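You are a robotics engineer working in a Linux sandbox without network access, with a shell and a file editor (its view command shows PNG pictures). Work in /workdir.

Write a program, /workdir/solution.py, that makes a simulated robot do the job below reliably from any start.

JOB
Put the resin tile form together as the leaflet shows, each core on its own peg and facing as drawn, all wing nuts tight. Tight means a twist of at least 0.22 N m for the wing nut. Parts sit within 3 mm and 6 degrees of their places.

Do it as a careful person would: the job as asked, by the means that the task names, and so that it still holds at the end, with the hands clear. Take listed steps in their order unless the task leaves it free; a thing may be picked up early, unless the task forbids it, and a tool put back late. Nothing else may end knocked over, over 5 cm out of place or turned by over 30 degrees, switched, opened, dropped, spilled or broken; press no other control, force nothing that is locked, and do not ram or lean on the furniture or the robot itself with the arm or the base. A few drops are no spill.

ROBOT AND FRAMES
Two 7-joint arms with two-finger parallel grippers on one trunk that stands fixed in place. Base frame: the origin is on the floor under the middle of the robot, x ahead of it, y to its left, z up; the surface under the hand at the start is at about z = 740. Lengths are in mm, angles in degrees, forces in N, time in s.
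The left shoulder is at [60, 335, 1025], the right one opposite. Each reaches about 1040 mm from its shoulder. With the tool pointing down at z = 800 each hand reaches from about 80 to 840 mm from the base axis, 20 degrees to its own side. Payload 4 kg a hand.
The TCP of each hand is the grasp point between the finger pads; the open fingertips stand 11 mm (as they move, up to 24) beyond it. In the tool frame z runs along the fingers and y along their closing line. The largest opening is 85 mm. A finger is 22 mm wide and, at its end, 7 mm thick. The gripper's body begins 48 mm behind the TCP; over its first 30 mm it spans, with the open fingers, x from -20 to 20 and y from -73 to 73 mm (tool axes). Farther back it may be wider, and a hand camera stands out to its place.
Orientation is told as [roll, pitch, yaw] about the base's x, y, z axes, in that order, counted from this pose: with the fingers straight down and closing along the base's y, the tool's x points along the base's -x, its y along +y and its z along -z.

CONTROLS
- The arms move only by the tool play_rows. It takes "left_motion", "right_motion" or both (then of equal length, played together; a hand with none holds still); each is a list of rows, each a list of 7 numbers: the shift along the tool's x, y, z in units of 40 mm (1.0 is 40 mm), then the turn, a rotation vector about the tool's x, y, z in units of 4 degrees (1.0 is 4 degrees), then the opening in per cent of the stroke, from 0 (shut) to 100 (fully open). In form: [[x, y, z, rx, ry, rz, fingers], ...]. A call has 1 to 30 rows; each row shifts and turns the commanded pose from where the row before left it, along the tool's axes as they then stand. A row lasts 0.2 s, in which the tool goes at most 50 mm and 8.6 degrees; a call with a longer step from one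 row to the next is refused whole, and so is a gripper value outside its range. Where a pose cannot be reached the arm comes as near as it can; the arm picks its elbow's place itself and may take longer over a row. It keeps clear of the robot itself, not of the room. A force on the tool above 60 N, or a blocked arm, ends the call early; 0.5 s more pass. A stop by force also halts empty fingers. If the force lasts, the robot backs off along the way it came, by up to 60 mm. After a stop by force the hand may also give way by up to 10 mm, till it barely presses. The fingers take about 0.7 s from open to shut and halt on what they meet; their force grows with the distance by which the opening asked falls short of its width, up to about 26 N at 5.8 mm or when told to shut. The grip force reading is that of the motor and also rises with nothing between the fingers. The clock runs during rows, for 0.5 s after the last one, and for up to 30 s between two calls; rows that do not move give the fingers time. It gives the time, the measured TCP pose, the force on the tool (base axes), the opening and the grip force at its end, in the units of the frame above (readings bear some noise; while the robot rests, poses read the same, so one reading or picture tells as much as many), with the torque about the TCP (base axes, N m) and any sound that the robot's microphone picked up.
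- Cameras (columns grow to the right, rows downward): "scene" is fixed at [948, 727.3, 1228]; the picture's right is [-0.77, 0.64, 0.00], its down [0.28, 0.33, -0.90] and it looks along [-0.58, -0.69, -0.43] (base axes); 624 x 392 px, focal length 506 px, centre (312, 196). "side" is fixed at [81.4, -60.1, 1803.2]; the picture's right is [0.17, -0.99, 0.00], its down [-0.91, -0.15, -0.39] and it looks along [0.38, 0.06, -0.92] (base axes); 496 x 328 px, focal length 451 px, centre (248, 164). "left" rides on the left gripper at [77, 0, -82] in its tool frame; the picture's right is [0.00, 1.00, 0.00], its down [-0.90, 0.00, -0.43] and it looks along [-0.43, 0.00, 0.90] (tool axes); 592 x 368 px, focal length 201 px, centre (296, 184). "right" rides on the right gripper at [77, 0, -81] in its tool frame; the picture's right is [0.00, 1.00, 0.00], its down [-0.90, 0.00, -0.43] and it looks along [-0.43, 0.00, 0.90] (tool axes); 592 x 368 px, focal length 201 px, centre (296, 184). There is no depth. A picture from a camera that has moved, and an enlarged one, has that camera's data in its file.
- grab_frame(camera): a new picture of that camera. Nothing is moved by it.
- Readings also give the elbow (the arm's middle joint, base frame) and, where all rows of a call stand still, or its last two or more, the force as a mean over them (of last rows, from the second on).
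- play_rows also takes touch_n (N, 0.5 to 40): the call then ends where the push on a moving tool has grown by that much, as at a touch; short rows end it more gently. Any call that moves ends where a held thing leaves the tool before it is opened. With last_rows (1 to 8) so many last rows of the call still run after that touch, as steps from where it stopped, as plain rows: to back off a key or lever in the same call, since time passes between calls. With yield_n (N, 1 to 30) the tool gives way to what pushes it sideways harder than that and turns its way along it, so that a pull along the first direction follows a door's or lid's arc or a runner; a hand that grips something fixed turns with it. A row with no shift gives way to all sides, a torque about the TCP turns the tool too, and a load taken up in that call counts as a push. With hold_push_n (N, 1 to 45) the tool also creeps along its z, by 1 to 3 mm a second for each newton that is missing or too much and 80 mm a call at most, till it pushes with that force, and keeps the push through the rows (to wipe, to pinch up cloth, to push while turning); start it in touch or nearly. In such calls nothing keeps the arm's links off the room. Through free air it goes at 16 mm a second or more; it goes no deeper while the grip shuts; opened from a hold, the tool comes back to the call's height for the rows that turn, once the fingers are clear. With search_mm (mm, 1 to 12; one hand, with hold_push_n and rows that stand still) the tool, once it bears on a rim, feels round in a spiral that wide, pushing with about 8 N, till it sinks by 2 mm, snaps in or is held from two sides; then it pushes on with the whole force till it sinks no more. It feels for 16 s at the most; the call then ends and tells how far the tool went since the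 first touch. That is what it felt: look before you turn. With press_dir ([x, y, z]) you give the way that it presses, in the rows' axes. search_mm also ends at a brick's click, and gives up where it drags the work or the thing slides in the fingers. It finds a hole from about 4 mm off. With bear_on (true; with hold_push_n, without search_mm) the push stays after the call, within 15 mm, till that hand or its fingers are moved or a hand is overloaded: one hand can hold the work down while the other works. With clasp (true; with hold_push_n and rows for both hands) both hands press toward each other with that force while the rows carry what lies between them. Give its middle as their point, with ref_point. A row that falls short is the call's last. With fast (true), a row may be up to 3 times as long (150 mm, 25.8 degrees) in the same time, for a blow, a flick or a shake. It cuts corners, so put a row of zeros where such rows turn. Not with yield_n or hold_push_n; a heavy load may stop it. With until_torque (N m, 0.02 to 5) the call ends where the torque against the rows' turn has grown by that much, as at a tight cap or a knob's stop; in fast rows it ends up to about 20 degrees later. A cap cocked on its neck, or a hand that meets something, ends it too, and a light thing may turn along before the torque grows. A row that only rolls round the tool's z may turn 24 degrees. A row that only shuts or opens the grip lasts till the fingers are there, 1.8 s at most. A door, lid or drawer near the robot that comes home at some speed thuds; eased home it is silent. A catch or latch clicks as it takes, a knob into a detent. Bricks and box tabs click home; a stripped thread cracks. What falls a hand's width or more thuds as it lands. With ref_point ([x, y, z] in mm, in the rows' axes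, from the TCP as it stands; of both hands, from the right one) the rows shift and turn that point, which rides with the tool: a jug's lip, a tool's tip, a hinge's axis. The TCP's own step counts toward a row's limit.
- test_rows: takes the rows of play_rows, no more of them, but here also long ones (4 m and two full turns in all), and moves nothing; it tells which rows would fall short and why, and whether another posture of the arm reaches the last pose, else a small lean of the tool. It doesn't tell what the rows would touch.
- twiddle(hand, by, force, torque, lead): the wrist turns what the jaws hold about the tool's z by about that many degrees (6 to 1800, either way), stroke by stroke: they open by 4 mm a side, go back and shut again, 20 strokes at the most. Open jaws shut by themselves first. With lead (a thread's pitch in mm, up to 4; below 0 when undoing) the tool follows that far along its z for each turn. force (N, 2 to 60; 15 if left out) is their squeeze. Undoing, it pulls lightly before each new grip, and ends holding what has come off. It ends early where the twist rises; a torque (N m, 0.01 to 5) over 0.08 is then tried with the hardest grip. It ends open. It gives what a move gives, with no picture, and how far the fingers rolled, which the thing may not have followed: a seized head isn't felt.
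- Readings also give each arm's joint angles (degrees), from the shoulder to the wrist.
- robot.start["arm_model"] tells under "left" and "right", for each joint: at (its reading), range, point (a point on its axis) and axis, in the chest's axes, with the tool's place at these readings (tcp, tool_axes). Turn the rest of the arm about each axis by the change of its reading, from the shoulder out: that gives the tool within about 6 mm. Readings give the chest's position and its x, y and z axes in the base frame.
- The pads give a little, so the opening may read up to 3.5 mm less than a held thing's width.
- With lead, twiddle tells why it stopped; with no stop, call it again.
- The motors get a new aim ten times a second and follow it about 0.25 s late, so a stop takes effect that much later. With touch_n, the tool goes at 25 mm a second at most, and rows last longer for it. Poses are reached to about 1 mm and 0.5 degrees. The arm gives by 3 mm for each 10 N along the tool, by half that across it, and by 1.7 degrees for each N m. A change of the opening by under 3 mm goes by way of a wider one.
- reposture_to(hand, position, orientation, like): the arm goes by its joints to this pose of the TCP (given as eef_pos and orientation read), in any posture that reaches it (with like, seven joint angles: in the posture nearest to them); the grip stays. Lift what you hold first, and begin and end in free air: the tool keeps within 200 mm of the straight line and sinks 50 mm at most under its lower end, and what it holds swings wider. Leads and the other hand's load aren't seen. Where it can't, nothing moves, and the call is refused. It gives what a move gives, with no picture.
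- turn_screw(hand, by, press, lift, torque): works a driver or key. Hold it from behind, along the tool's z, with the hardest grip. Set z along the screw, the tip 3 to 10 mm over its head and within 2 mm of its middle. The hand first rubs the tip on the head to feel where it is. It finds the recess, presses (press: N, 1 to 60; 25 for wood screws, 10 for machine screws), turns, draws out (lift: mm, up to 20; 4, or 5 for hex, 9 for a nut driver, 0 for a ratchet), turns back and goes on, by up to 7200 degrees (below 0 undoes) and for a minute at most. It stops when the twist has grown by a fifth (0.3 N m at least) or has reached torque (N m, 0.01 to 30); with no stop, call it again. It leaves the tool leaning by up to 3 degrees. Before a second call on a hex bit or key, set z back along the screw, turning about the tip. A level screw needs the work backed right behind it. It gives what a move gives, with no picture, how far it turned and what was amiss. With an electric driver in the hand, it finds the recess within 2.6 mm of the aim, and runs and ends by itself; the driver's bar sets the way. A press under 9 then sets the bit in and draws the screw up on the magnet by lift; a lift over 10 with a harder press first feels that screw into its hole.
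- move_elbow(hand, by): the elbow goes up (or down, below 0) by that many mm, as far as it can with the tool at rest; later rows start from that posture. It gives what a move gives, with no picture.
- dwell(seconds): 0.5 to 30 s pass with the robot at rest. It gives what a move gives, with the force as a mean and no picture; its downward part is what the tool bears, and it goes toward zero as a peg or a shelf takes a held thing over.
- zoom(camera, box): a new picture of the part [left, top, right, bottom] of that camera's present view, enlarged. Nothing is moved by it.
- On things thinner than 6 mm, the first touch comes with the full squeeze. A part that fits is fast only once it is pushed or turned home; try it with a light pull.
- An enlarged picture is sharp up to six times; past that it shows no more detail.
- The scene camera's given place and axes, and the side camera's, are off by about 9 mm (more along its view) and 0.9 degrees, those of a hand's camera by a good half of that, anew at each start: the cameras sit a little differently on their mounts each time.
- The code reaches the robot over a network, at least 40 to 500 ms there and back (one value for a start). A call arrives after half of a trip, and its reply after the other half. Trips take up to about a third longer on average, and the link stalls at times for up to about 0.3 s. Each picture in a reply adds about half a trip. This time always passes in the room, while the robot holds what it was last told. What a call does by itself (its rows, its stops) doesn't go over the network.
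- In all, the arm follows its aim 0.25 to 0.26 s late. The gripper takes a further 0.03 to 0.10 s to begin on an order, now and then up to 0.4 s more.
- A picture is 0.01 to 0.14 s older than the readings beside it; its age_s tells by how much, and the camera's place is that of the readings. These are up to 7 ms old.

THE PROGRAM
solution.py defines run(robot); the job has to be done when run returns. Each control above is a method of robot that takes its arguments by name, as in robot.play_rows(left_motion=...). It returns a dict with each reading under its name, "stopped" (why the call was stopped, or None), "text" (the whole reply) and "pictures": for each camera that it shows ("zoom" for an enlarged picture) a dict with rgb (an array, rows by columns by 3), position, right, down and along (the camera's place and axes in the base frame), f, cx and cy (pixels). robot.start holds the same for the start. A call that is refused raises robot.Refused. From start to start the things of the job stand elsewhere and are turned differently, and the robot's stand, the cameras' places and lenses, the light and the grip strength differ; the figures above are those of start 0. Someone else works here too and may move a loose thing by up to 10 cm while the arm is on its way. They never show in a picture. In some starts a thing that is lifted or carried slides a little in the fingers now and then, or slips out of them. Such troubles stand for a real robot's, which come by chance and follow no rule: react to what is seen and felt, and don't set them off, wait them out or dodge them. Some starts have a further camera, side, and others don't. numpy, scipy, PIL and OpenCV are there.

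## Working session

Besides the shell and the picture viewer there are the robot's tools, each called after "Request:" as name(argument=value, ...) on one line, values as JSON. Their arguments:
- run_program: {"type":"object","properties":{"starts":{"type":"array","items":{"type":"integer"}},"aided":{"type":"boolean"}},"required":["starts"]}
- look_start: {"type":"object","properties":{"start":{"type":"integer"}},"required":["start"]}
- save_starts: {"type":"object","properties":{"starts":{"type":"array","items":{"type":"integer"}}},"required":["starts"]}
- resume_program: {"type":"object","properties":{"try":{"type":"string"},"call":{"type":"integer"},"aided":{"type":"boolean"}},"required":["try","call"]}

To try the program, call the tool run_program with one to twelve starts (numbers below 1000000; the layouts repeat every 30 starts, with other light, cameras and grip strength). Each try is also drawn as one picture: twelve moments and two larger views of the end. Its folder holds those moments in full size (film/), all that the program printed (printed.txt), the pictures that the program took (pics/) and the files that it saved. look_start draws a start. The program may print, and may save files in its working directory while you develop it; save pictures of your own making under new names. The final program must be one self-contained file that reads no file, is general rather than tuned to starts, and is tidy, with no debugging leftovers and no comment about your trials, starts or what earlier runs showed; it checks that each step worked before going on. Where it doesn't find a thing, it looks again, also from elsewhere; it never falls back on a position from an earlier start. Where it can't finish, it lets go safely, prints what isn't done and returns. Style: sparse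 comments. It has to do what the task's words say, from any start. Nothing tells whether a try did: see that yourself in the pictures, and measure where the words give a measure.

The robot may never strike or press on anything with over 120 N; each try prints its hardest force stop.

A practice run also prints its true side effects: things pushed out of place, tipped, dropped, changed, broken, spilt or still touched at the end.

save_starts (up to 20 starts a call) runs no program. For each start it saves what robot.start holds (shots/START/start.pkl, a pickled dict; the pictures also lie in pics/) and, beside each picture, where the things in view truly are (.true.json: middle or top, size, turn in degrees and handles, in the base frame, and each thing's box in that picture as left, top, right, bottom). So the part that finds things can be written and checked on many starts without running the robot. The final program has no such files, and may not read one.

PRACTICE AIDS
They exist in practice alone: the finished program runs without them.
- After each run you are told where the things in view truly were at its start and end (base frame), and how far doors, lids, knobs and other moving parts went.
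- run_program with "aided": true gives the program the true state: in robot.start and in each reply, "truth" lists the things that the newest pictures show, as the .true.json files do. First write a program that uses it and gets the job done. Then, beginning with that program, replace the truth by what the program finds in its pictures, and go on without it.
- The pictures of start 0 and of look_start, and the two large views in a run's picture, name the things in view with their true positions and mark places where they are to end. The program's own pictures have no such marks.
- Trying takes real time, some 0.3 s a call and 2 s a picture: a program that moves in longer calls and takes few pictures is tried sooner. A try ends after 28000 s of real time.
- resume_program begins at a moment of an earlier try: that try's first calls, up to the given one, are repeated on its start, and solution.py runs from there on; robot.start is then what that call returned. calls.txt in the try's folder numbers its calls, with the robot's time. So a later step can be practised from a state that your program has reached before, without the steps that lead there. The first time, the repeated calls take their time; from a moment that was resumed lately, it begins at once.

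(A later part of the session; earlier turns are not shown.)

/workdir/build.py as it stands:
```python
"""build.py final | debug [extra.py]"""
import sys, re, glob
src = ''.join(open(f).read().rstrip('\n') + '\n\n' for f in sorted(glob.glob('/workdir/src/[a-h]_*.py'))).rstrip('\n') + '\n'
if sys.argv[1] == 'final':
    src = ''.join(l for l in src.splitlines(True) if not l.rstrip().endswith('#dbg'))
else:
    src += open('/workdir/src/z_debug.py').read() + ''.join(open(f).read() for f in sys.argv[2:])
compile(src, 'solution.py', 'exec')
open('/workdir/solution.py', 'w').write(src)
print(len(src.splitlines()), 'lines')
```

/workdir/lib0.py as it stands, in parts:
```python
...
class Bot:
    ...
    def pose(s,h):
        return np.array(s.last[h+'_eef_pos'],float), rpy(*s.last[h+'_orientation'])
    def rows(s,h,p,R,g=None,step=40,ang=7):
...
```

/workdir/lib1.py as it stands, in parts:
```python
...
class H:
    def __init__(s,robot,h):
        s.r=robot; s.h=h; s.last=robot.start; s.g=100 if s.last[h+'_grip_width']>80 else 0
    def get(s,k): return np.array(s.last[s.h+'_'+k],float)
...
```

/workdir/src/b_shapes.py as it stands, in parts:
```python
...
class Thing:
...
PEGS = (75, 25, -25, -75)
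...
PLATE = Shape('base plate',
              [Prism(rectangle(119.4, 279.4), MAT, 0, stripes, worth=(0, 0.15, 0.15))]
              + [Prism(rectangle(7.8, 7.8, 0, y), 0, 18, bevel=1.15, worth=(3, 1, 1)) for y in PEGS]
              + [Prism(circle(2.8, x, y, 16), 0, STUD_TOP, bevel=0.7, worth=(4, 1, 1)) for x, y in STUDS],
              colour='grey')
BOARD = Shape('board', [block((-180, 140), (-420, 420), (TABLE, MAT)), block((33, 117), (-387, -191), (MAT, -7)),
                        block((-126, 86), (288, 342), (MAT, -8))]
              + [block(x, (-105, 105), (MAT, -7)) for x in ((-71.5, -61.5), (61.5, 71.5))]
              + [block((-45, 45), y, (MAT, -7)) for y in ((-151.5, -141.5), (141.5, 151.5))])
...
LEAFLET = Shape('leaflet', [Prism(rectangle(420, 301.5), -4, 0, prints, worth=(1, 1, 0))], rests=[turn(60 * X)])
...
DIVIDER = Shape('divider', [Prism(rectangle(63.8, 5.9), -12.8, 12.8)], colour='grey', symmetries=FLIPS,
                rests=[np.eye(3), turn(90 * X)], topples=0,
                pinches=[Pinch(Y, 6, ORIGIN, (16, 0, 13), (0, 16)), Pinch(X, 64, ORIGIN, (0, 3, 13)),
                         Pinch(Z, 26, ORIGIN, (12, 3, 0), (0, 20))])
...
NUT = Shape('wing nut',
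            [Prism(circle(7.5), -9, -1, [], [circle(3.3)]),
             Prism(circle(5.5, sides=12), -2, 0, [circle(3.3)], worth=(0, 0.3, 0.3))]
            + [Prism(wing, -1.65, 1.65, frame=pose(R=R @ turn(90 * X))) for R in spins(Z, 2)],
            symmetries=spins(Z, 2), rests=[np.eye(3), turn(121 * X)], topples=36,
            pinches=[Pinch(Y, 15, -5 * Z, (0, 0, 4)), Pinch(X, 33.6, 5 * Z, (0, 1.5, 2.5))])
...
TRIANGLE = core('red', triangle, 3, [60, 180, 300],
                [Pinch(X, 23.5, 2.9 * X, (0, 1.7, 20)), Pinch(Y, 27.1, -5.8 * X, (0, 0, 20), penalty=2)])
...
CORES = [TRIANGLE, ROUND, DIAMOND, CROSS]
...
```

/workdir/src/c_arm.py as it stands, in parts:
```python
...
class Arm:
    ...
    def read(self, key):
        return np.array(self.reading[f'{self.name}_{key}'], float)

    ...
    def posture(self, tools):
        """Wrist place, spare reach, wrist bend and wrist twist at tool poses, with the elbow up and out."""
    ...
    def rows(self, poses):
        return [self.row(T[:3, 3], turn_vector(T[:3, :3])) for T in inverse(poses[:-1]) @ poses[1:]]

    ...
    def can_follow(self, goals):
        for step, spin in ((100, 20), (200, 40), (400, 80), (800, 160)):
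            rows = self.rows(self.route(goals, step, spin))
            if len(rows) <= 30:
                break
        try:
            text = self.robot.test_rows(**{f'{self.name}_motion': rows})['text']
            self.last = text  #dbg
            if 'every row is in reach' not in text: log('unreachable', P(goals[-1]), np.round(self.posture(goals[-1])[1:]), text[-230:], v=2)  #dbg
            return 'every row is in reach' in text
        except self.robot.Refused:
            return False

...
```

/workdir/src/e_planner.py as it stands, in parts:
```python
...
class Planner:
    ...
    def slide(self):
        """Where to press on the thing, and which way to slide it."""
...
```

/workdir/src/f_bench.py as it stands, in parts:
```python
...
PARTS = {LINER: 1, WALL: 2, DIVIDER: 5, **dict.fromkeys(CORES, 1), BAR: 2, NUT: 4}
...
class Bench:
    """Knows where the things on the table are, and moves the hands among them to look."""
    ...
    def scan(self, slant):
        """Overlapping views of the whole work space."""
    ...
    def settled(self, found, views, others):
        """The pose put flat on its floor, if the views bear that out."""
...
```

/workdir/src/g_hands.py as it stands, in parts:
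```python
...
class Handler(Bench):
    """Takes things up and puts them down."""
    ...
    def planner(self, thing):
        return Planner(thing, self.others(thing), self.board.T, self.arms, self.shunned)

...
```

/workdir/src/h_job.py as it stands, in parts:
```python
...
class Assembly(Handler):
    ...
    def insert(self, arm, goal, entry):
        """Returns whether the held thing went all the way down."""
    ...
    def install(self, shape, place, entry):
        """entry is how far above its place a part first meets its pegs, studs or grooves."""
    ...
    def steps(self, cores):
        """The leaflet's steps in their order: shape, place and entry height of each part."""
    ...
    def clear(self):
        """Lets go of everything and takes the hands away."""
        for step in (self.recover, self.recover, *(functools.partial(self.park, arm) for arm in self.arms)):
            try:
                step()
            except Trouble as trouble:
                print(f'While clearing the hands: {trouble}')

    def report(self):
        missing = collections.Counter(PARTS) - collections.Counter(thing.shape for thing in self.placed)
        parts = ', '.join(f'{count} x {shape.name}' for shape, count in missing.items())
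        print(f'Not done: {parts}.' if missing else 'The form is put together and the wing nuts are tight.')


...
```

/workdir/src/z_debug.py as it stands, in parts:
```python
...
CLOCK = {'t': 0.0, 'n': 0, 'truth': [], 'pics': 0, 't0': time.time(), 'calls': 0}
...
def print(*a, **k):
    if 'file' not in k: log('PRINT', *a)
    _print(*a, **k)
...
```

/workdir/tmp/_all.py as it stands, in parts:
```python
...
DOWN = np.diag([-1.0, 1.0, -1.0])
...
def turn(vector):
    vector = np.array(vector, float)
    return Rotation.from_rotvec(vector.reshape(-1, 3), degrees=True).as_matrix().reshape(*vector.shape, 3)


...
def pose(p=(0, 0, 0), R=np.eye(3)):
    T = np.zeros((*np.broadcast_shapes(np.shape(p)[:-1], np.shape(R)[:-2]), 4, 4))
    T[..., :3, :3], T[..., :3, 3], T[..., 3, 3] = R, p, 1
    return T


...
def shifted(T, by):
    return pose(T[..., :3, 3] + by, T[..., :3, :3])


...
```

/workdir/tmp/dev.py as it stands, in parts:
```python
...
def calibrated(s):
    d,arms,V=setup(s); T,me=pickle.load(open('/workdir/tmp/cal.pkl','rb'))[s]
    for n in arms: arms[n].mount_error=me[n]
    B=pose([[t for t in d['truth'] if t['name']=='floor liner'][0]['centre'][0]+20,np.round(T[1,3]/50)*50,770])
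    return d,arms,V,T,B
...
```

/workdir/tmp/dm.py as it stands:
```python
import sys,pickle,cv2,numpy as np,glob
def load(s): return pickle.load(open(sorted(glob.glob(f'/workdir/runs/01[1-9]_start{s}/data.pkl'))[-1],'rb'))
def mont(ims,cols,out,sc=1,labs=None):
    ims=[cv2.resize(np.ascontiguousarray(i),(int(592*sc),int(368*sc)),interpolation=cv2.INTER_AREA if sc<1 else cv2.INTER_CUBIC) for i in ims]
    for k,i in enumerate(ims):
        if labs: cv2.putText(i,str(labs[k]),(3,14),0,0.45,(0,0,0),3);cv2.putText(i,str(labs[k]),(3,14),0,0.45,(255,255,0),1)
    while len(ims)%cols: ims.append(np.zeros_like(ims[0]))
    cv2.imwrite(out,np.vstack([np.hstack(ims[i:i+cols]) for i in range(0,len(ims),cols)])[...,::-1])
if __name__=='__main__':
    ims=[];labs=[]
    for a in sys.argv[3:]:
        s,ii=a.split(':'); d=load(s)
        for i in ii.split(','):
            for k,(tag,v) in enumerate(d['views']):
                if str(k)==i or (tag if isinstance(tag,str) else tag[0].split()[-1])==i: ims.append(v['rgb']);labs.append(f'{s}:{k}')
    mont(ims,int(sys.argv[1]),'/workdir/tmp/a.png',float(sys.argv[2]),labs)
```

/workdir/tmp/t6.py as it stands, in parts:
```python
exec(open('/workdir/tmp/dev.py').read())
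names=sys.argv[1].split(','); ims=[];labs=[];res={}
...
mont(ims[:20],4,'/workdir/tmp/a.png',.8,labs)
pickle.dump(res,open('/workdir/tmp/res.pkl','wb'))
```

```bash
cd /workdir; sed -i "s/^src=.*/src=''.join(open(f'\/workdir\/src\/{n}.py').read() for n in os.environ.get('MODS','a_head b_shapes c_arm d_vision').split())+'\\\\ndef log(*a,**k): pass\\\\n'/" tmp/dev.py; (cd tmp; python t6.py all > o1.txt; tail -3 o1.txt | cut -c1-600); cat > tmp/fake.py <<'E'
import sys,os,pickle,types,time
os.chdir('/tmp'); sys.path.insert(0,'/workdir/tmp')
from dm import load
import glob
src=''.join(open(f).read() for f in sorted(glob.glob('/workdir/src/[a-z]_*.py')))
open('/workdir/tmp/_all2.py','w').write(src)
exec(compile(src,'/workdir/tmp/_all2.py','exec'))
BYN={s.name:s for s in PARTS}
class Fake:
    class Refused(Exception): pass
    def __init__(s,start):
        s.start=start; s.r={k:v for k,v in start.items() if k.startswith(('left_','right_'))}; s.t=0; s.expect=0
    def bind(s,arms): s.arms={a.name:a for a in arms}; s.T={a.name:a.tool for a in arms}
    def play_rows(s,**k):
        n='left' if 'left_motion' in k else 'right'; rows=np.array(k[n+'_motion']); a=s.arms[n]; assert 1<=len(rows)<=30
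        for r in rows:
            sh,tu=np.linalg.norm(r[:3])*40,np.linalg.norm(r[3:6])*4; m=3 if k.get('fast') else 1
            assert sh<=50*m and (tu<=8.6*m or (tu<=24 and abs(r[3])+abs(r[4])<1e-3)) and 0<=r[6]<=100,(r,k.keys())
            s.T[n]=s.T[n]@pose(40*r[:3],turn(4*r[3:6]))
        T=s.T[n]; s.t+=len(rows)*.2+.8; CLOCK['t']=s.t
        s.r[n+'_eef_pos']=T[:3,3]; s.r[n+'_orientation']=Rotation.from_matrix(T[:3,:3]@DOWN).as_euler('xyz',degrees=True)
        s.r[n+'_grip_width']=max(rows[-1][6]*.85,s.expect); s.r[n+'_joint angles']=[0]*6+[a.side*a.posture(T)[3]]
        return dict(s.r,stopped=None,text='')
    def test_rows(s,**k):
        n='left' if 'left_motion' in k else 'right'; T=s.T[n]; a=s.arms[n]
        for r in np.array(k[n+'_motion']):
            T=T@pose(40*r[:3],turn(4*r[3:6])); w,spare,bend,tw=a.posture(T)
            if spare<0 or bend>118 or abs(tw)>172: return dict(text=f'short {spare:.0f} {bend:.0f} {tw:.0f}')
        return dict(text='every row is in reach')
def picture(self,points):
    self.robot.t+=1; return types.SimpleNamespace(tool=self.tool,fingers=None,arm=self)
Arm.picture=picture
def fit(shape,T,*a,**k): return Thing(shape,T,0.9,100)
def rate(shape,poses,*a): return np.full((2,len(poses)),.9)
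def in_sight(*a): return []
def search(*a,**k): return []
def align(p,*a): return p
_log=log
def log(*a,pic=None,**k): _log(*a,**k)
def keep(*a): pass
th=Handler.take_hold
def take_hold(self,arm,thing,plan): arm.robot.expect=plan.width; th(self,arm,thing,plan)
Handler.take_hold=take_hold
Assembly.tighten=lambda *a:True
Bench.plausible=lambda *a:True
def drag(self,thing,d=Handler.drag):
    plan,shift=self.planner(thing).slide(); d(self,thing); thing.T=shifted(thing.T,shift)
Handler.drag=drag
res=pickle.load(open('/workdir/tmp/res.pkl','rb')); cal=pickle.load(open('/workdir/tmp/cal.pkl','rb'))
LF={0:(285.6,-25,-84.4),1:(296.6,-38,-89),2:(304,-15,-86.7),4:(307,7,-79.3),8:(259,-66,-87.4),10:(294.6,31,-85.7),11:(292.7,-36,-91.7),12:(287.8,8,-99.5),14:(285,62,-94.6),15:(305,42,-83.8),17:(303,52,-96.8),19:(313,-18,-81.6),29:(294,33,-89.9)}
for s in map(int,sys.argv[1:]):
    LOGF=open(f'/workdir/tmp/fake{s}.txt','w'); t0=time.time()
    d=load(s); r=Fake(d['start']); A=Assembly(r); r.bind(A.arms)
    B=pose([[t for t in d['truth'] if t['name']=='floor liner'][0]['centre'][0]+20,np.round(cal[s][0][1,3]/50)*50,770])
    A.plate=Thing(PLATE,B); A.board=Thing(BOARD,B); A.table.T=B; A.safe_height=845
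    A.things+=[A.plate,A.board,Thing(LEAFLET,B@pose([*LF[s][:2],106],turn(LF[s][2]*Z)@LEAFLET.rests[0]))]
    for (k,c),(n,T) in res.items():
        if k==s and n!='divider':
            t=Thing(BYN[n],T); A.things.append(t); t.T=A.settled(Thing(t.shape,T,.9),[],[]).T
    A.things+=[Thing(DIVIDER,B@pose([75,-205-42*k,-2])) for k in range(5)]
    A.things+=[Thing(NUT,B@pose([-110,-250-60*k,-6])) for k in range(2)]
    A.calibrate=lambda:0
    print('start',s,'scan',len(A.scan(0)))
    try:
        for step in A.steps({c:pose([0,y,28],turn(270*Z*(c is TRIANGLE))) for c,y in zip(CORES,PEGS)}): A.install(*step)
    except Trouble as e: print('FAILED',e)
    A.clear(); A.report(); print('sim',round(r.t),'real',round(time.time()-t0))
E
python tmp/fake.py 0; grep -vE "^[0-9]+   " tmp/fake0.txt | grep -E "=====|plan|put|drag|goal|PRINT|no view" | cut -c1-170 | head -90
```

```text
17  | lin 80/39 e1.9 t0/0 | wal 88/74 e2.0 t0/0 | cla 87/57 e1.3 t29/31 | wal 92/78 e2.0 t0/0 | cla 73/50 e1.8 t0/0 | div 89/82 e1.5 t3/0 | red 76/50 e2.8 t1/0 | gre 93/0 e1.9 t0/0 | yel 79/53 e1.4 t0/0 | blu 88/88 e0.8 t90/90 | win 76/55 e0.9 t0/0 | win 80/62 e2.0 t1/0 1.1
19  | lin 77/47 e1.0 t0/0 | wal 85/72 e1.2 t0/0 | cla 92/58 e0.6 t21/22 | wal 94/79 e0.9 t0/0 | cla 87/62 e0.7 t19/19 | div 92/81 e1.1 t2/0 | red 96/96 e2.5 t90/90 | gre 97/0 e0.6 t0/0 | yel 94/63 e0.5 t0/0 | blu 93/68 e0.8 t0/0 | win 81/59 e1.2 t0/0 | win 80/52 e0.7 t0/0 1.6
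29  | lin 71/61 e2.1 t0/0 | wal 88/70 e2.1 t1/0 | cla 94/50 e2.2 t0/0 | wal 76/62 e1.7 t0/0 | cla 88/60 e1.3 t22/24 | div 94/80 e1.2 t2/0 | red 89/57 e3.5 t0/0 | gre 78/31 e1.6 t0/0 | yel 93/62 e1.5 t0/0 | blu 90/65 e1.5 t0/0 | win 75/66 e1.3 t0/0 | win 78/62 e1.3 t0/0 1.4
start 0 scan 18
The form is put together and the wing nuts are tight.
sim 900 real 63
76 PRINT start 0 scan 18
76 ===== liner [0.00 0.00 4.00] 0
89 plan left 1.99 3 grasp [-0.0 0.0 19.1]v[0 -0]180 54 tool [442.5 314.3 785.1]v[-0 0]180
108 goal 3 0.00 [462.0 0.0 793.1]v[-0 0]90
130 ===== wall [36.00 0.00 17.00] 0
139 plan left 0.98 0 grasp [-0.0 0.0 20.4]v[0 -0]0 16 tool [442.3 194.3 792.3]v[0 0]-0
158 goal 0 0.00 [498.0 0.0 807.4]v[0 -0]90
173 ===== wall [-36.00 0.00 17.00] 0
182 plan left 1.05 0 grasp [-0.0 0.0 20.4]v[0 -0]180 16 tool [442.2 246.1 792.3]v[-0 0]-180
200 goal 0 0.00 [426.0 0.0 807.4]v[-0 -0]90
223 ===== divider [0.00 100.00 21.00] 0
231 plan right 1.09 0 grasp [-0.0 0.0 25.4]v[0 -0]180 6 tool [537.0 -205.0 793.5]v[0 -0]180
251 goal 0 0.00 [462.0 100.0 816.4]v[0 -0]180
263 ===== divider [0.00 50.00 21.00] 0
272 plan right 1.09 0 grasp [-0.0 0.0 25.4]v[0 -0]180 6 tool [537.0 -247.0 793.5]v[0 -0]180
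288 goal 0 0.00 [462.0 50.0 816.4]v[0 -0]180
300 ===== divider [0.00 0.00 21.00] 0
309 plan right 1.09 0 grasp [-0.0 0.0 25.4]v[0 -0]180 6 tool [537.0 -289.0 793.5]v[0 -0]180
325 goal 0 0.00 [462.0 0.0 816.4]v[0 -0]180
337 ===== divider [0.00 -50.00 21.00] 0
346 plan right 1.09 0 grasp [0.0 -0.0 25.4]v[0 0]180 6 tool [537.0 -331.0 793.5]v[0 0]180
361 goal 0 0.00 [462.0 -50.0 816.4]v[0 -0]180
373 ===== divider [0.00 -100.00 21.00] 0
382 plan right 1.09 0 grasp [0.0 -0.0 25.4]v[0 0]180 6 tool [537.0 -373.0 793.5]v[0 0]180
398 goal 0 0.00 [462.0 -100.0 816.4]v[0 -0]180
417 ===== red core [0.00 75.00 28.00] 0
425 plan right 1.86 2 grasp [-1.5 2.5 34.1]v[0 -0]30 23.50 tool [427.9 -460.4 794.2]v[0 -0]-168
442 goal 0 0.00 [464.5 76.4 832.1]v[-0 -0]-60
453 ===== green core [0.00 25.00 28.00] 0
461 plan left 1.40 4 grasp [-0.0 -0.0 27.9]v[0 -0]30 26 tool [590.1 36.4 803.0]v[-0 0]-108
484 goal 4 0.00 [462.0 25.0 825.9]v[-0 0]90
504 ===== yellow core [0.00 -25.00 28.00] 0
515 plan right 1.30 2 grasp [0.0 0.0 34.2]v[-0 0]45 22 tool [620.2 -302.6 794.3]v[-0 0]173
531 goal 1 0.00 [462.0 -25.0 832.2]v[-0 -0]135
542 ===== blue core [0.00 -75.00 28.00] 0
550 plan left 1.50 2 grasp [-0.0 -5.0 28.2]v[10 -0]-90 27.60 tool [308.0 -267.1 803.3]v[-9 3]71
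570 goal 2 0.22 [462.0 -70.0 826.2]v[-10 0]90
589 ===== clamp bar [0.00 117.00 39.00] 0
598 drag [620.5 293.8 774.2]v[0 0]180 [22.98 -19.28 0.00] 0.00
606 ===== clamp bar [0.00 117.00 39.00] 1
616 plan left 1.56 1 grasp [0.0 0.0 -22.7]^[0.0 0.0]0.0 22 tool [643.5 274.5 767.8]v[-0 -0]96
632 goal 1 0.00 [462.0 117.0 831.7]v[-0 0]180
644 ===== clamp bar [0.00 -117.00 39.00] 0
653 plan left 2.64 0 grasp [-22.3 0.0 24.1]v[0 -10]0 22 tool [373.8 424.7 784.7]v[-20 9]151
672 goal 0 0.22 [439.7 -117.0 833.1]v[-0 -10]0
691 ===== wing nut [36.00 117.00 53.00] 0
700 plan right 2.83 0 grasp [0.0 0.0 18.8]v[-0 -0]-90 33.60 tool [352.0 -250.0 783.1]v[-0 -0]-90
720 goal 0 0.00 [498.0 117.0 841.8]v[-0 -0]-60
734 ===== wing nut [-36.00 117.00 53.00] 0
743 plan right 2.88 0 grasp [0.0 0.0 18.8]v[-0 -0]-90 33.60 tool [352.0 -310.0 783.1]v[-0 -0]-90
759 goal 0 0.00 [426.0 117.0 841.8]v[-0 -0]-60
774 ===== wing nut [36.00 -117.00 53.00] 0
783 plan right 13.20 None grasp [0.0 23.4 5.0]v[-70 -0]-90 33.60 tool [532.5 -455.0 763.8]v[45 24]-62
801 put down [-140.0 0.0 -2.8]^[36.0 0.0]0.0 [322.0 16.0 785.0]v[-34 -0]-90 3.84
812 ===== wing nut [36.00 -117.00 53.00] 1
820 plan left 2.23 0 grasp [-0.0 -0.0 18.8]v[0 -0]90 33.60 tool [322.0 0.0 783.1]v[0 0]90
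840 goal 0 0.00 [498.0 -117.0 841.8]v[0 0]180
854 ===== wing nut [-36.00 -117.00 53.00] 0
866 plan right 2.99 1 grasp [-0.0 -0.0 18.8]v[0 -0]90 33.60 tool [325.2 -457.8 768.1]v[-0 0]-142
881 goal 0 0.00 [426.0 -117.0 841.8]v[-0 -0]-60
900 PRINT The form is put together and the wing nuts are tight.
900 PRINT sim 900 real 63
```

```bash
cd /workdir; export OMP_NUM_THREADS=1 OPENBLAS_NUM_THREADS=1; (python tmp/fake.py 1 2 4 8 10 29 > tmp/o1.txt 2>&1 &  python tmp/fake.py 11 12 14 15 17 19 > tmp/o2.txt 2>&1; wait); cat tmp/o1.txt tmp/o2.txt | cut -c1-200 | grep -v "^The form" | uniq -c | head -70; for s in 1 2 4 8 10 11 12 14 15 17 19 29; do echo "-- $s"; grep -E "=====|plan|put|drag|meeting [^s]|no view" tmp/fake$s.txt | awk '/=====/{h=$3" "$4" "$NF; next} /plan/{if($5=="None"||$4>4)print h,$0; next} {print h,$0}' | cut -c1-170 | head -9; done
```

```text
      1 start 1 scan 18
      1 sim 891 real 62
      1 start 2 scan 18
      1 FAILED a wing nut could not be put in its place
      1 Not done: 3 x wing nut.
      1 sim 1170 real 84
      1 start 4 scan 18
      1 sim 887 real 49
      1 start 8 scan 18
      1 FAILED a wing nut could not be put in its place
      1 Not done: 1 x wing nut.
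      1 sim 1263 real 75
      1 start 10 scan 18
      1 FAILED a wing nut could not be put in its place
      1 Not done: 4 x wing nut.
      1 sim 1217 real 98
      1 start 29 scan 18
     12 clamp bar: it can be neither gripped nor slid; trying again
      1 FAILED a clamp bar could not be put in its place
      1 Not done: 2 x clamp bar, 4 x wing nut.
      1 sim 735 real 58
      1 start 11 scan 18
     12 wall: it can be neither gripped nor slid; trying again
      1 FAILED a wall could not be put in its place
      1 Not done: 1 x wall, 5 x divider, 1 x red core, 1 x green core, 1 x yellow core, 1 x blue core, 2 x clamp bar, 4 x wing nut.
      1 sim 297 real 35
      1 start 12 scan 18
      1 FAILED a wall could not be put in its place
      1 Not done: 2 x wall, 5 x divider, 1 x red core, 1 x green core, 1 x yellow core, 1 x blue core, 2 x clamp bar, 4 x wing nut.
      1 sim 362 real 50
      1 start 14 scan 18
      1 sim 929 real 54
      1 start 15 scan 18
     12 clamp bar: it can be neither gripped nor slid; trying again
      1 FAILED a clamp bar could not be put in its place
      1 Not done: 2 x clamp bar, 4 x wing nut.
      1 sim 716 real 59
      1 start 17 scan 18
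      1 sim 960 real 42
      1 start 19 scan 18
      1 FAILED a red core could not be put in its place
      1 Not done: 1 x red core, 1 x green core, 1 x yellow core, 1 x blue core, 2 x clamp bar, 4 x wing nut.
      1 sim 846 real 73
-- 1
wing nut 0 727 plan right 3.89 None grasp [0.0 -3.4 24.2]v[10 -0]-90 33.60 tool [616.6 -235.1 788.5]v[-9 -4]115
wing nut 0 750 put down [-140.0 0.0 -5.5]^[0.0 0.0]0.0 [472.0 46.6 788.7]v[10 -0]-90 1.17
wing nut 0 891 PRINT The form is put together and the wing nuts are tight.
-- 2
wing nut 0 720 plan left 25.06 None grasp [0.0 19.3 -6.2]^[60.0 0.0]90.0 33.60 tool [309.8 -229.7 766.0]v[0 -1]15
wing nut 0 738 put down [-140.0 0.0 -8.5]v[-0 -59]-90 [376.7 50.0 781.2]v[0 1]180 21.33
wing nut 1 755 plan right 25.06 None grasp [0.0 19.3 -6.2]^[60.0 0.0]90.0 33.60 tool [376.7 50.0 781.0]v[0 1]180
wing nut 1 775 put down [-140.0 0.0 -8.5]v[-0 -59]-90 [376.7 50.0 781.2]v[0 1]180 21.33
wing nut 2 794 plan right 25.06 None grasp [0.0 19.3 -6.2]^[60.0 0.0]90.0 33.60 tool [376.7 50.0 781.0]v[0 1]180
wing nut 2 811 put down [-140.0 0.0 -8.5]v[59 -0]-0 [372.0 54.7 781.2]v[-1 0]-90 21.33
wing nut 3 832 plan right 25.06 None grasp [0.0 19.3 -6.2]^[60.0 0.0]90.0 33.60 tool [372.0 54.7 781.0]v[-1 0]-90
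wing nut 3 848 put down [-140.0 0.0 -8.5]v[-0 -59]-90 [376.7 50.0 781.2]v[0 1]180 21.33
wing nut 4 867 plan right 25.06 None grasp [0.0 19.3 -6.2]^[60.0 0.0]90.0 33.60 tool [376.7 50.0 781.0]v[0 1]180
-- 4
green core 0 457 plan right 7.81 None grasp [-9.1 15.7 15.2]v[-43 -25]-60 26 tool [678.7 -474.9 771.5]v[40 -6]-87
green core 0 476 put down [-140.0 0.0 6.2]^[3.5 2.0]0.0 [363.5 14.7 792.6]v[-40 -23]-60 3.78
clamp bar 0 630 drag [667.0 335.4 774.2]v[-0 -0]180 [22.98 -19.28 0.00] 1.01
wing nut 0 887 PRINT The form is put together and the wing nuts are tight.
-- 8
wing nut 0 800 plan right 25.06 None grasp [0.0 19.3 -6.2]^[60.0 0.0]90.0 33.60 tool [724.7 -360.3 766.0]v[0 1]157
wing nut 0 817 put down [-140.0 0.0 -8.5]v[59 -0]-0 [422.0 54.7 781.2]v[-1 0]-90 21.33
wing nut 1 837 plan left 25.06 None grasp [0.0 19.3 -6.2]^[60.0 0.0]-90.0 33.60 tool [422.0 54.7 781.0]v[-1 -0]90
wing nut 1 855 put down [-140.0 0.0 -8.5]v[-0 -59]-90 [426.7 50.0 781.2]v[0 1]-0 21.33
wing nut 2 874 plan left 25.06 None grasp [0.0 19.3 -6.2]^[60.0 0.0]-90.0 33.60 tool [426.7 50.0 781.0]v[0 1]-0
wing nut 2 895 put down [-140.0 0.0 -8.5]v[-0 -59]-90 [426.7 50.0 781.2]v[0 1]-0 21.33
wing nut 3 916 plan left 25.06 None grasp [0.0 19.3 -6.2]^[60.0 0.0]-90.0 33.60 tool [426.7 50.0 781.0]v[0 1]-0
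wing nut 3 932 put down [-140.0 0.0 -8.5]v[59 -0]-0 [422.0 54.7 781.2]v[-1 0]90 21.33
wing nut 4 955 plan left 25.06 None grasp [0.0 19.3 -6.2]^[60.0 -0.0]-90.0 33.60 tool [422.0 54.7 781.0]v[-1 0]90
-- 10
blue core 0 554 plan right 17.12 None grasp [-14.6 0.0 0.0]^[0.0 90.0]180.0 27.60 tool [694.0 -249.2 768.7]v[-0 -0]179
blue core 0 571 put down [-140.0 0.0 -0.7]^[0.0 90.0]0.0 [372.0 50.0 783.9]v[-0 0]180 16.06
blue core 1 589 plan right 7.19 None grasp [-15.0 0.0 12.6]v[0 -50]0 27.60 tool [384.6 50.0 784.1]v[0 40]-0
blue core 1 607 put down [-140.0 -120.0 6.2]^[3.5 2.0]-60.0 [365.0 -57.8 789.8]v[-40 -23]-60 4.21
wing nut 0 759 plan right 25.06 None grasp [0.0 19.3 -6.2]^[60.0 0.0]90.0 33.60 tool [681.7 -91.0 766.0]v[0 1]170
wing nut 0 780 put down [-140.0 0.0 -8.5]v[-0 -59]-90 [376.7 50.0 781.2]v[0 1]180 21.33
wing nut 1 797 plan right 25.06 None grasp [0.0 19.3 -6.2]^[60.0 0.0]90.0 33.60 tool [376.7 50.0 781.0]v[0 1]180
wing nut 1 812 put down [-140.0 0.0 -8.5]v[-0 -59]-90 [376.7 50.0 781.2]v[0 1]180 21.33
wing nut 2 833 plan right 25.06 None grasp [0.0 19.3 -6.2]^[60.0 0.0]90.0 33.60 tool [376.7 50.0 781.0]v[0 1]180
-- 11
wall [-36.00 11 291 PRINT FAILED a wall could not be put in its place
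-- 12
wall [36.00 0 140 drag [737.1 184.6 796.4]v[0 0]30 [5.21 -29.54 0.00] 0.98
wall [36.00 1 159 drag [742.3 155.1 796.4]v[-25 4]-120 [5.21 29.54 0.00] 3.87
wall [36.00 2 177 drag [747.5 184.6 796.4]v[0 0]30 [-5.21 -29.54 0.00] 1.64
wall [36.00 3 197 drag [742.3 155.1 796.4]v[-25 4]-120 [5.21 29.54 0.00] 3.87
wall [36.00 4 215 drag [747.5 184.6 796.4]v[0 0]30 [-5.21 -29.54 0.00] 1.64
wall [36.00 5 234 drag [742.3 155.1 796.4]v[-25 4]-120 [5.21 29.54 0.00] 3.87
wall [36.00 6 253 drag [747.5 184.6 796.4]v[0 0]30 [-5.21 -29.54 0.00] 1.64
wall [36.00 7 272 drag [742.3 155.1 796.4]v[-25 4]-120 [5.21 29.54 0.00] 3.87
wall [36.00 8 290 drag [747.5 184.6 796.4]v[0 0]30 [-5.21 -29.54 0.00] 1.64
-- 14
yellow core 0 522 plan right 8.25 0 grasp [-11.4 11.4 35.9]v[-21 -21]-45 22 tool [604.4 -442.8 767.3]v[52 -30]-120
clamp bar 0 608 plan left 8.19 None grasp [-15.8 0.0 22.9]v[0 40]180 22 tool [784.6 416.4 768.0]v[40 -2]87
clamp bar 0 626 put down [-140.0 0.0 7.1]^[-20.0 0.0]-90.0 [472.0 72.7 793.2]v[20 -0]90 1.88
wing nut 0 728 plan right 3.89 None grasp [-0.0 -2.4 18.8]v[10 -0]-90 33.60 tool [716.7 6.5 783.1]v[1 -10]-172
wing nut 0 749 put down [-140.0 0.0 -5.5]^[0.0 0.0]0.0 [472.0 47.6 783.3]v[10 -0]-90 1.17
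wing nut 0 929 PRINT The form is put together and the wing nuts are tight.
-- 15
red core 0 438 plan right 14.72 0 grasp [13.0 0.0 32.6]v[0 30]180 27.10 tool [550.7 -591.2 762.2]v[59 -8]-98
clamp bar 11 711 PRINT FAILED a clamp bar could not be put in its place
-- 17
blue core 0 551 plan right 19.01 None grasp [-9.3 9.3 -2.3]^[56.6 56.6]135.0 29.10 tool [685.7 -151.2 768.1]v[2 -10]-170
blue core 0 567 put down [-140.0 0.0 0.1]^[0.0 90.0]45.0 [369.7 -0.0 783.3]v[0 -10]180 16.61
blue core 1 586 plan right 9.16 None grasp [-10.5 10.5 12.5]v[-35 -35]-45 29.10 tool [384.5 0.0 784.7]v[-0 40]-0
blue core 1 606 put down [-140.0 -140.0 6.3]^[-1.0 -3.9]-150.0 [385.5 -143.6 789.7]v[12 44]165 4.50
wing nut 0 763 plan right 9.00 None grasp [0.0 -11.5 24.9]v[40 -0]90 33.60 tool [305.4 53.7 774.2]v[-21 -34]-32
wing nut 0 788 put down [-140.0 0.0 -3.6]^[-0.0 -18.0]90.0 [375.2 -0.0 793.6]v[0 22]180 1.97
wing nut 0 960 PRINT The form is put together and the wing nuts are tight.
-- 19
red core 0 435 plan right 18.12 None grasp [-12.8 22.1 0.0]^[77.9 45.0]-150.0 40.00 tool [690.0 -310.1 774.7]v[0 0]92
red core 0 456 put down [-140.0 -60.0 -5.7]^[90.0 -0.0]-30.0 [372.0 40.0 789.9]v[-0 -0]-0 16.26
red core 1 474 plan left 17.49 None grasp [-8.8 15.2 0.0]^[77.9 45.0]30.0 40.00 tool [372.0 40.0 781.6]v[-0 0]180
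red core 1 491 put down [-140.0 -60.0 -5.7]^[90.0 -0.0]-30.0 [372.0 40.0 781.8]v[-0 0]180 16.26
red core 2 509 plan left 17.49 None grasp [-8.8 15.2 0.0]^[77.9 45.0]30.0 40.00 tool [372.0 40.0 781.6]v[-0 0]180
red core 2 525 put down [-140.0 -60.0 -5.7]^[90.0 -0.0]-30.0 [372.0 40.0 781.8]v[-0 0]180 16.26
red core 3 543 plan left 17.49 None grasp [-8.8 15.2 0.0]^[77.9 45.0]30.0 40.00 tool [372.0 40.0 781.6]v[-0 0]180
red core 3 559 put down [-140.0 -60.0 -5.7]^[90.0 -0.0]-30.0 [372.0 40.0 781.8]v[-0 0]180 16.26
red core 4 577 plan left 17.49 None grasp [-8.8 15.2 0.0]^[77.9 45.0]30.0 40.00 tool [372.0 40.0 781.6]v[-0 0]180
-- 29
clamp bar 11 731 PRINT FAILED a clamp bar could not be put in its place
```

```bash
cd /workdir; python build.py debug
```

```text
1860 lines
```

Request:
run_program(starts=[0,1,3,4,14,17], aided=true)

```text
start 0: the program ran to its end; ended at 2067 s after 1132 calls; force stops 0; side effects: none; picture: runs/013_start0/film.png
truly, at the start (base frame, mm): floor liner middle [442.0, 315.0, 766.0], turned 0.0 degrees; grooved wall middle [442.0, 195.0, 772.0], turned 0.0 degrees; clamp bar middle [354.0, 425.0, 758.0], turned 61.0 degrees; grooved wall middle [442.0, 247.0, 772.0], turned 0.0 degrees; clamp bar middle [620.0, 294.0, 745.0], turned 6.0 degrees; divider middle [537.0, -205.0, 768.0], turned -90.0 degrees; divider middle [537.0, -247.0, 768.0], turned -90.0 degrees; divider middle [537.0, -289.0, 768.0], turned -90.0 degrees; divider middle [537.0, -331.0, 768.0], turned -90.0 degrees; divider middle [537.0, -373.0, 768.0], turned -90.0 degrees; red triangle core middle [424.0, -456.0, 760.0], turned 162.0 degrees; green round core middle [590.0, 37.0, 775.0], turned -147.0 degrees; yellow diamond core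 middle [620.0, -302.0, 760.0], turned 128.0 degrees; blue cross core middle [306.0, -271.0, 775.0], turned -19.0 degrees; wing nut middle [325.0, -457.0, 749.0], turned -52.0 degrees; wing nut middle [525.0, -439.0, 746.0], turned -152.0 degrees
truly, at the end (base frame, mm): floor liner middle [461.0, 0.0, 774.0], turned -90.0 degrees; grooved wall middle [498.0, -1.0, 787.0], turned 90.0 degrees; clamp bar middle [463.0, -117.0, 809.0], turned 90.0 degrees; grooved wall middle [425.0, 0.0, 787.0], turned -90.0 degrees; clamp bar middle [462.0, 117.0, 809.0], turned 90.0 degrees; divider middle [461.0, 100.0, 791.0], turned -90.0 degrees; divider middle [461.0, 50.0, 791.0], turned -90.0 degrees; divider middle [462.0, 0.0, 791.0], turned 90.0 degrees; divider middle [462.0, -50.0, 791.0], turned 90.0 degrees; divider middle [463.0, -100.0, 791.0], turned -90.0 degrees; red triangle core middle [462.0, 71.0, 798.0], turned -90.0 degrees; green round core middle [462.0, 24.0, 798.0], turned -90.0 degrees; yellow diamond core middle [462.0, -26.0, 798.0], turned -90.0 degrees; blue cross core middle [462.0, -76.0, 798.0], turned 0.0 degrees; wing nut middle [325.0, -457.0, 749.0], turned -52.0 degrees; wing nut middle [525.0, -439.0, 746.0], turned -152.0 degrees
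liner: stopped in row 16 (left hand): the held thing left the tool; the commanded pose is now the measured one; trying again
divider: stopped in row 14 (right hand): the held thing left the tool; the commanded pose is now the measured one; trying again
divider: the fingers did not close on it; trying again
wing nut: a wing nut is not where it was; trying again
Stopped: a wing nut could not be put in its place
Not done: 4 x wing nut.

start 1: the program ran to its end; ended at 1965 s after 1066 calls; force stops 1, the hardest at 77 N; side effects: gm round on the floor; picture: runs/013_start1/film.png
truly, at the start (base frame, mm): floor liner middle [592.0, 365.0, 766.0], turned 0.0 degrees; grooved wall middle [644.0, 527.0, 757.0], turned 170.0 degrees; clamp bar middle [464.0, 133.0, 760.0], turned -109.0 degrees; grooved wall middle [705.0, 298.0, 772.0], turned -7.0 degrees; clamp bar middle [695.0, 242.0, 760.0], turned 99.0 degrees; divider middle [687.0, -155.0, 768.0], turned -90.0 degrees; divider middle [687.0, -197.0, 768.0], turned -90.0 degrees; divider middle [687.0, -239.0, 768.0], turned -90.0 degrees; divider middle [687.0, -281.0, 768.0], turned -90.0 degrees; divider middle [687.0, -323.0, 768.0], turned -90.0 degrees; red triangle core middle [449.0, -96.0, 775.0], turned -122.0 degrees; green round core middle [493.0, -144.0, 775.0], turned -156.0 degrees; yellow diamond core middle [418.0, -394.0, 760.0], turned -61.0 degrees; blue cross core middle [436.0, -259.0, 775.0], turned -147.0 degrees; wing nut middle [495.0, -415.0, 749.0], turned -95.0 degrees; wing nut middle [618.0, -239.0, 764.0], turned -155.0 degrees
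truly, at the end (base frame, mm): floor liner middle [619.0, 49.0, 774.0], turned 90.0 degrees; grooved wall middle [581.0, 49.0, 787.0], turned -90.0 degrees; clamp bar middle [21.0, -184.0, 51.0], turned 115.0 degrees; grooved wall middle [658.0, 46.0, 798.0], turned 86.0 degrees; clamp bar middle [575.0, 201.0, 804.0], turned -167.0 degrees; divider middle [713.0, 154.0, 764.0], turned -176.0 degrees; divider middle [705.0, 97.0, 764.0], turned 180.0 degrees; divider middle [623.0, 8.0, 787.0], turned -178.0 degrees; divider middle [621.0, -36.0, 791.0], turned -35.0 degrees; divider middle [713.0, 41.0, 764.0], turned 179.0 degrees; red triangle core middle [542.0, 221.0, 763.0], turned 84.0 degrees; green round core middle [158.0, 226.0, 13.0], turned 149.0 degrees; yellow diamond core middle [465.0, -35.0, 766.0], turned -157.0 degrees; blue cross core middle [106.0, -131.0, 56.0], turned -141.0 degrees; wing nut middle [495.0, -415.0, 749.0], turned -95.0 degrees; wing nut middle [551.0, -287.0, 764.0], turned -165.0 degrees
wing nut: it is nowhere to be seen; trying again
wing nut: it seems to have been moved; trying again
wing nut: a wing nut is not where it was; trying again
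wing nut: the fingers did not close on it; trying again
wing nut: the fingers did not close on it; trying again
wing nut: the fingers did not close on it; trying again
wing nut: the fingers did not close on it; trying again
Stopped: a wing nut could not be put in its place
Not done: 4 x wing nut.

start 3: the program ran to its end; ended at 678 s after 444 calls; force stops 1, the hardest at 60 N; side effects: pressed on wallx- with the arm or base; picture: runs/013_start3/film.png
truly, at the start (base frame, mm): floor liner middle [542.0, 315.0, 766.0], turned 0.0 degrees; grooved wall middle [542.0, 195.0, 772.0], turned 0.0 degrees; clamp bar middle [632.0, 459.0, 745.0], turned 107.0 degrees; grooved wall middle [542.0, 247.0, 772.0], turned 0.0 degrees; clamp bar middle [488.0, 405.0, 760.0], turned -105.0 degrees; divider middle [637.0, -205.0, 768.0], turned -90.0 degrees; divider middle [637.0, -247.0, 768.0], turned -90.0 degrees; divider middle [637.0, -289.0, 768.0], turned -90.0 degrees; divider middle [637.0, -331.0, 768.0], turned -90.0 degrees; divider middle [637.0, -373.0, 768.0], turned -90.0 degrees; red triangle core middle [715.0, -37.0, 760.0], turned -108.0 degrees; green round core middle [650.0, -468.0, 760.0], turned 176.0 degrees; yellow diamond core middle [572.0, -350.0, 775.0], turned 77.0 degrees; blue cross core middle [421.0, -231.0, 775.0], turned 97.0 degrees; wing nut middle [728.0, -291.0, 749.0], turned 50.0 degrees; wing nut middle [372.0, -331.0, 749.0], turned 66.0 degrees
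truly, at the end (base frame, mm): floor liner middle [562.0, 1.0, 774.0], turned -90.0 degrees; grooved wall middle [598.0, 0.0, 787.0], turned 89.0 degrees; clamp bar middle [632.0, 459.0, 745.0], turned 107.0 degrees; grooved wall middle [526.0, 1.0, 787.0], turned -90.0 degrees; clamp bar middle [488.0, 405.0, 760.0], turned -105.0 degrees; divider middle [564.0, 100.0, 791.0], turned -91.0 degrees; divider middle [637.0, -247.0, 768.0], turned -90.0 degrees; divider middle [563.0, 50.0, 791.0], turned -91.0 degrees; divider middle [637.0, -331.0, 768.0], turned -90.0 degrees; divider middle [637.0, -373.0, 768.0], turned -90.0 degrees; red triangle core middle [715.0, -37.0, 760.0], turned -108.0 degrees; green round core middle [650.0, -468.0, 760.0], turned 176.0 degrees; yellow diamond core middle [572.0, -350.0, 775.0], turned 77.0 degrees; blue cross core middle [421.0, -231.0, 775.0], turned 97.0 degrees; wing nut middle [728.0, -291.0, 749.0], turned 50.0 degrees; wing nut middle [372.0, -331.0, 749.0], turned 66.0 degrees
divider: stopped in row 6 (right hand): the arm was blocked (forearm on something outside); the commanded pose is now the measured one; trying again
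divider: stopped in row 7 (right hand): the arm was blocked (forearm on something outside); the commanded pose is now the measured one; trying again
divider: stopped in row 7 (right hand): the arm was blocked (forearm on something outside); the commanded pose is now the measured one; trying again
divider: stopped in row 7 (right hand): the arm was blocked (forearm on something outside); the commanded pose is now the measured one; trying again
divider: stopped in row 7 (right hand): the arm was blocked (forearm on something outside); the commanded pose is now the measured one; trying again
divider: stopped in row 7 (right hand): the arm was blocked (forearm on something outside); the commanded pose is now the measured one; trying again
divider: stopped in row 7 (right hand): the arm was blocked (forearm on something outside); the commanded pose is now the measured one; trying again
divider: stopped in row 7 (right hand): the arm was blocked (forearm on something outside); the commanded pose is now the measured one; trying again
divider: stopped in row 7 (right hand): the arm was blocked (forearm on something outside); the commanded pose is now the measured one; trying again
divider: stopped in row 7 (right hand): the arm was blocked (forearm on something outside); the commanded pose is now the measured one; trying again
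divider: stopped in row 7 (right hand): the force on the tool passed its limit at 60 N (the readings are from after the stop); the commanded pose is now the measured one; trying again
divider: stopped in row 7 (right hand): the arm was blocked (forearm on something outside); the commanded pose is now the measured one; trying again
Stopped: a divider could not be put in its place
Not done: 3 x divider, 1 x red core, 1 x green core, 1 x yellow core, 1 x blue core, 2 x clamp bar, 4 x wing nut.

start 4: the program ran to its end; ended at 2276 s after 1292 calls; force stops 0; side effects: gm base tipped; picture: runs/013_start4/film.png
truly, at the start (base frame, mm): floor liner middle [492.0, 315.0, 766.0], turned 0.0 degrees; grooved wall middle [492.0, 195.0, 772.0], turned 0.0 degrees; clamp bar middle [478.0, 455.0, 754.0], turned -14.0 degrees; grooved wall middle [492.0, 247.0, 772.0], turned 0.0 degrees; clamp bar middle [668.0, 335.0, 745.0], turned 5.0 degrees; divider middle [587.0, -205.0, 768.0], turned -90.0 degrees; divider middle [587.0, -247.0, 768.0], turned -90.0 degrees; divider middle [587.0, -289.0, 768.0], turned -90.0 degrees; divider middle [587.0, -331.0, 768.0], turned -90.0 degrees; divider middle [587.0, -373.0, 768.0], turned -90.0 degrees; red triangle core middle [600.0, -131.0, 775.0], turned 165.0 degrees; green round core middle [681.0, -460.0, 753.0], turned -179.0 degrees; yellow diamond core middle [315.0, -385.0, 760.0], turned 58.0 degrees; blue cross core middle [355.0, -479.0, 760.0], turned -174.0 degrees; wing nut middle [471.0, -271.0, 764.0], turned 155.0 degrees; wing nut middle [602.0, -53.0, 764.0], turned 126.0 degrees
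truly, at the end (base frame, mm): floor liner middle [679.0, -23.0, 767.0], turned -13.0 degrees; grooved wall middle [669.0, -57.0, 781.0], turned 167.0 degrees; clamp bar middle [394.0, -171.0, 760.0], turned -78.0 degrees; grooved wall middle [676.0, 91.0, 778.0], turned 26.0 degrees; clamp bar middle [560.0, 7.0, 767.0], turned -18.0 degrees; divider middle [507.0, 28.0, 758.0], turned -133.0 degrees; divider middle [705.0, 126.0, 743.0], turned 98.0 degrees; divider middle [628.0, 57.0, 768.0], turned -65.0 degrees; divider middle [975.0, 88.0, 746.0], turned -19.0 degrees; divider middle [636.0, 92.0, 758.0], turned -9.0 degrees; red triangle core middle [633.0, 33.0, 763.0], turned -155.0 degrees; green round core middle [667.0, -4.0, 753.0], turned -4.0 degrees; yellow diamond core middle [1035.0, 227.0, 760.0], turned 16.0 degrees; blue cross core middle [1108.0, 177.0, 755.0], turned -24.0 degrees; wing nut middle [553.0, -29.0, 774.0], turned 167.0 degrees; wing nut middle [602.0, -53.0, 764.0], turned 126.0 degrees
divider: it seems to have been moved; trying again
divider: the fingers did not close on it; trying again
divider: a divider is not where it was; trying again
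blue core: it seems to have been moved; trying again
wing nut: it seems to have been moved; trying again
wing nut: a wing nut is not where it was; trying again
wing nut: it seems to have been moved; trying again
wing nut: a wing nut is not where it was; trying again
Stopped: a wing nut could not be put in its place
Not done: 4 x wing nut.

start 14: the program ran to its end; ended at 800 s after 496 calls; force stops 1, the hardest at 60 N; side effects: pressed on wallx- with the arm or base; picture: runs/013_start14/film.png
truly, at the start (base frame, mm): floor liner middle [592.0, 365.0, 766.0], turned 0.0 degrees; grooved wall middle [592.0, 245.0, 772.0], turned 0.0 degrees; clamp bar middle [452.0, 421.0, 760.0], turned 87.0 degrees; grooved wall middle [633.0, 518.0, 757.0], turned 8.0 degrees; clamp bar middle [783.0, 400.0, 745.0], turned -3.0 degrees; divider middle [687.0, -155.0, 768.0], turned -90.0 degrees; divider middle [687.0, -197.0, 768.0], turned -90.0 degrees; divider middle [687.0, -239.0, 768.0], turned -90.0 degrees; divider middle [687.0, -281.0, 768.0], turned -90.0 degrees; divider middle [687.0, -323.0, 768.0], turned -90.0 degrees; red triangle core middle [574.0, -362.0, 775.0], turned 162.0 degrees; green round core middle [524.0, -54.0, 775.0], turned 173.0 degrees; yellow diamond core middle [622.0, -412.0, 751.0], turned 149.0 degrees; blue cross core middle [457.0, -412.0, 760.0], turned -142.0 degrees; wing nut middle [718.0, 7.0, 764.0], turned 98.0 degrees; wing nut middle [438.0, -72.0, 764.0], turned -165.0 degrees
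truly, at the end (base frame, mm): floor liner middle [611.0, 50.0, 774.0], turned -90.0 degrees; grooved wall middle [648.0, 51.0, 787.0], turned 90.0 degrees; clamp bar middle [452.0, 421.0, 760.0], turned 87.0 degrees; grooved wall middle [574.0, 51.0, 787.0], turned -90.0 degrees; clamp bar middle [783.0, 400.0, 745.0], turned -3.0 degrees; divider middle [613.0, 101.0, 791.0], turned -90.0 degrees; divider middle [687.0, -197.0, 768.0], turned -90.0 degrees; divider middle [611.0, 150.0, 791.0], turned -90.0 degrees; divider middle [687.0, -281.0, 768.0], turned -90.0 degrees; divider middle [687.0, -323.0, 768.0], turned -90.0 degrees; red triangle core middle [574.0, -362.0, 775.0], turned 162.0 degrees; green round core middle [524.0, -54.0, 775.0], turned 173.0 degrees; yellow diamond core middle [622.0, -412.0, 751.0], turned 149.0 degrees; blue cross core middle [457.0, -412.0, 760.0], turned -142.0 degrees; wing nut middle [718.0, 7.0, 764.0], turned 98.0 degrees; wing nut middle [438.0, -72.0, 764.0], turned -165.0 degrees
divider: stopped in row 7 (right hand): the arm was blocked (forearm on something outside); the commanded pose is now the measured one; trying again
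divider: stopped in row 7 (right hand): the arm was blocked (forearm on something outside); the commanded pose is now the measured one; trying again
divider: stopped in row 7 (right hand): the arm was blocked (forearm on something outside); the commanded pose is now the measured one; trying again
divider: stopped in row 7 (right hand): the force on the tool passed its limit at 60 N (the readings are from after the stop); the commanded pose is now the measured one; trying again
divider: stopped in row 7 (right hand): the arm was blocked (forearm on something outside); the commanded pose is now the measured one; trying again
divider: stopped in row 7 (right hand): the arm was blocked (forearm on something outside); the commanded pose is now the measured one; trying again
divider: stopped in row 7 (right hand): the arm was blocked (forearm on something outside); the commanded pose is now the measured one; trying again
divider: stopped in row 7 (right hand): the arm was blocked (forearm on something outside); the commanded pose is now the measured one; trying again
divider: stopped in row 7 (right hand): the arm was blocked (forearm on something outside); the commanded pose is now the measured one; trying again
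divider: stopped in row 7 (right hand): the arm was blocked (forearm on something outside); the commanded pose is now the measured one; trying again
divider: stopped in row 7 (right hand): the arm was blocked (forearm on something outside); the commanded pose is now the measured one; trying again
divider: stopped in row 7 (right hand): the arm was blocked (forearm on something outside); the commanded pose is now the measured one; trying again
Stopped: a divider could not be put in its place
Not done: 3 x divider, 1 x red core, 1 x green core, 1 x yellow core, 1 x blue core, 2 x clamp bar, 4 x wing nut.

start 17: the program ran to its end; ended at 1706 s after 940 calls; force stops 0; side effects: none; picture: runs/013_start17/film.png
truly, at the start (base frame, mm): floor liner middle [492.0, 315.0, 766.0], turned 0.0 degrees; grooved wall middle [492.0, 195.0, 772.0], turned 0.0 degrees; clamp bar middle [324.0, 253.0, 756.0], turned -16.0 degrees; grooved wall middle [492.0, 247.0, 772.0], turned 0.0 degrees; clamp bar middle [411.0, 477.0, 745.0], turned -64.0 degrees; divider middle [587.0, -205.0, 768.0], turned -90.0 degrees; divider middle [587.0, -247.0, 768.0], turned -90.0 degrees; divider middle [587.0, -289.0, 768.0], turned -90.0 degrees; divider middle [587.0, -331.0, 768.0], turned -90.0 degrees; divider middle [587.0, -373.0, 768.0], turned -90.0 degrees; red triangle core middle [357.0, -343.0, 775.0], turned -80.0 degrees; green round core middle [393.0, 96.0, 775.0], turned -1.0 degrees; yellow diamond core middle [336.0, -250.0, 775.0], turned -15.0 degrees; blue cross core middle [688.0, -150.0, 755.0], turned 100.0 degrees; wing nut middle [333.0, -83.0, 764.0], turned 9.0 degrees; wing nut middle [316.0, 49.0, 749.0], turned 58.0 degrees
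truly, at the end (base frame, mm): floor liner middle [513.0, 0.0, 774.0], turned 90.0 degrees; grooved wall middle [549.0, 0.0, 787.0], turned 90.0 degrees; clamp bar middle [514.0, 115.0, 809.0], turned 90.0 degrees; grooved wall middle [477.0, -1.0, 787.0], turned -90.0 degrees; clamp bar middle [378.0, 109.0, 760.0], turned -141.0 degrees; divider middle [514.0, 100.0, 791.0], turned -90.0 degrees; divider middle [513.0, 50.0, 791.0], turned 90.0 degrees; divider middle [512.0, 0.0, 791.0], turned -90.0 degrees; divider middle [513.0, -50.0, 791.0], turned -90.0 degrees; divider middle [512.0, -100.0, 791.0], turned -89.0 degrees; red triangle core middle [512.0, 72.0, 798.0], turned -91.0 degrees; green round core middle [512.0, 24.0, 798.0], turned -89.0 degrees; yellow diamond core middle [512.0, -26.0, 798.0], turned 0.0 degrees; blue cross core middle [512.0, -76.0, 798.0], turned -1.0 degrees; wing nut middle [333.0, -83.0, 764.0], turned 9.0 degrees; wing nut middle [316.0, 49.0, 749.0], turned 58.0 degrees
liner: stopped in row 19 (left hand): the held thing left the tool; the commanded pose is now the measured one; trying again
red core: it seems to have been moved; trying again
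blue core: the fingers met something; trying again
clamp bar: stopped in row 24 (left hand): the held thing left the tool; the commanded pose is now the measured one; trying again
clamp bar: it seems to have been moved; trying again
Stopped: a clamp bar could not be put in its place
Not done: 1 x clamp bar, 4 x wing nut.
```

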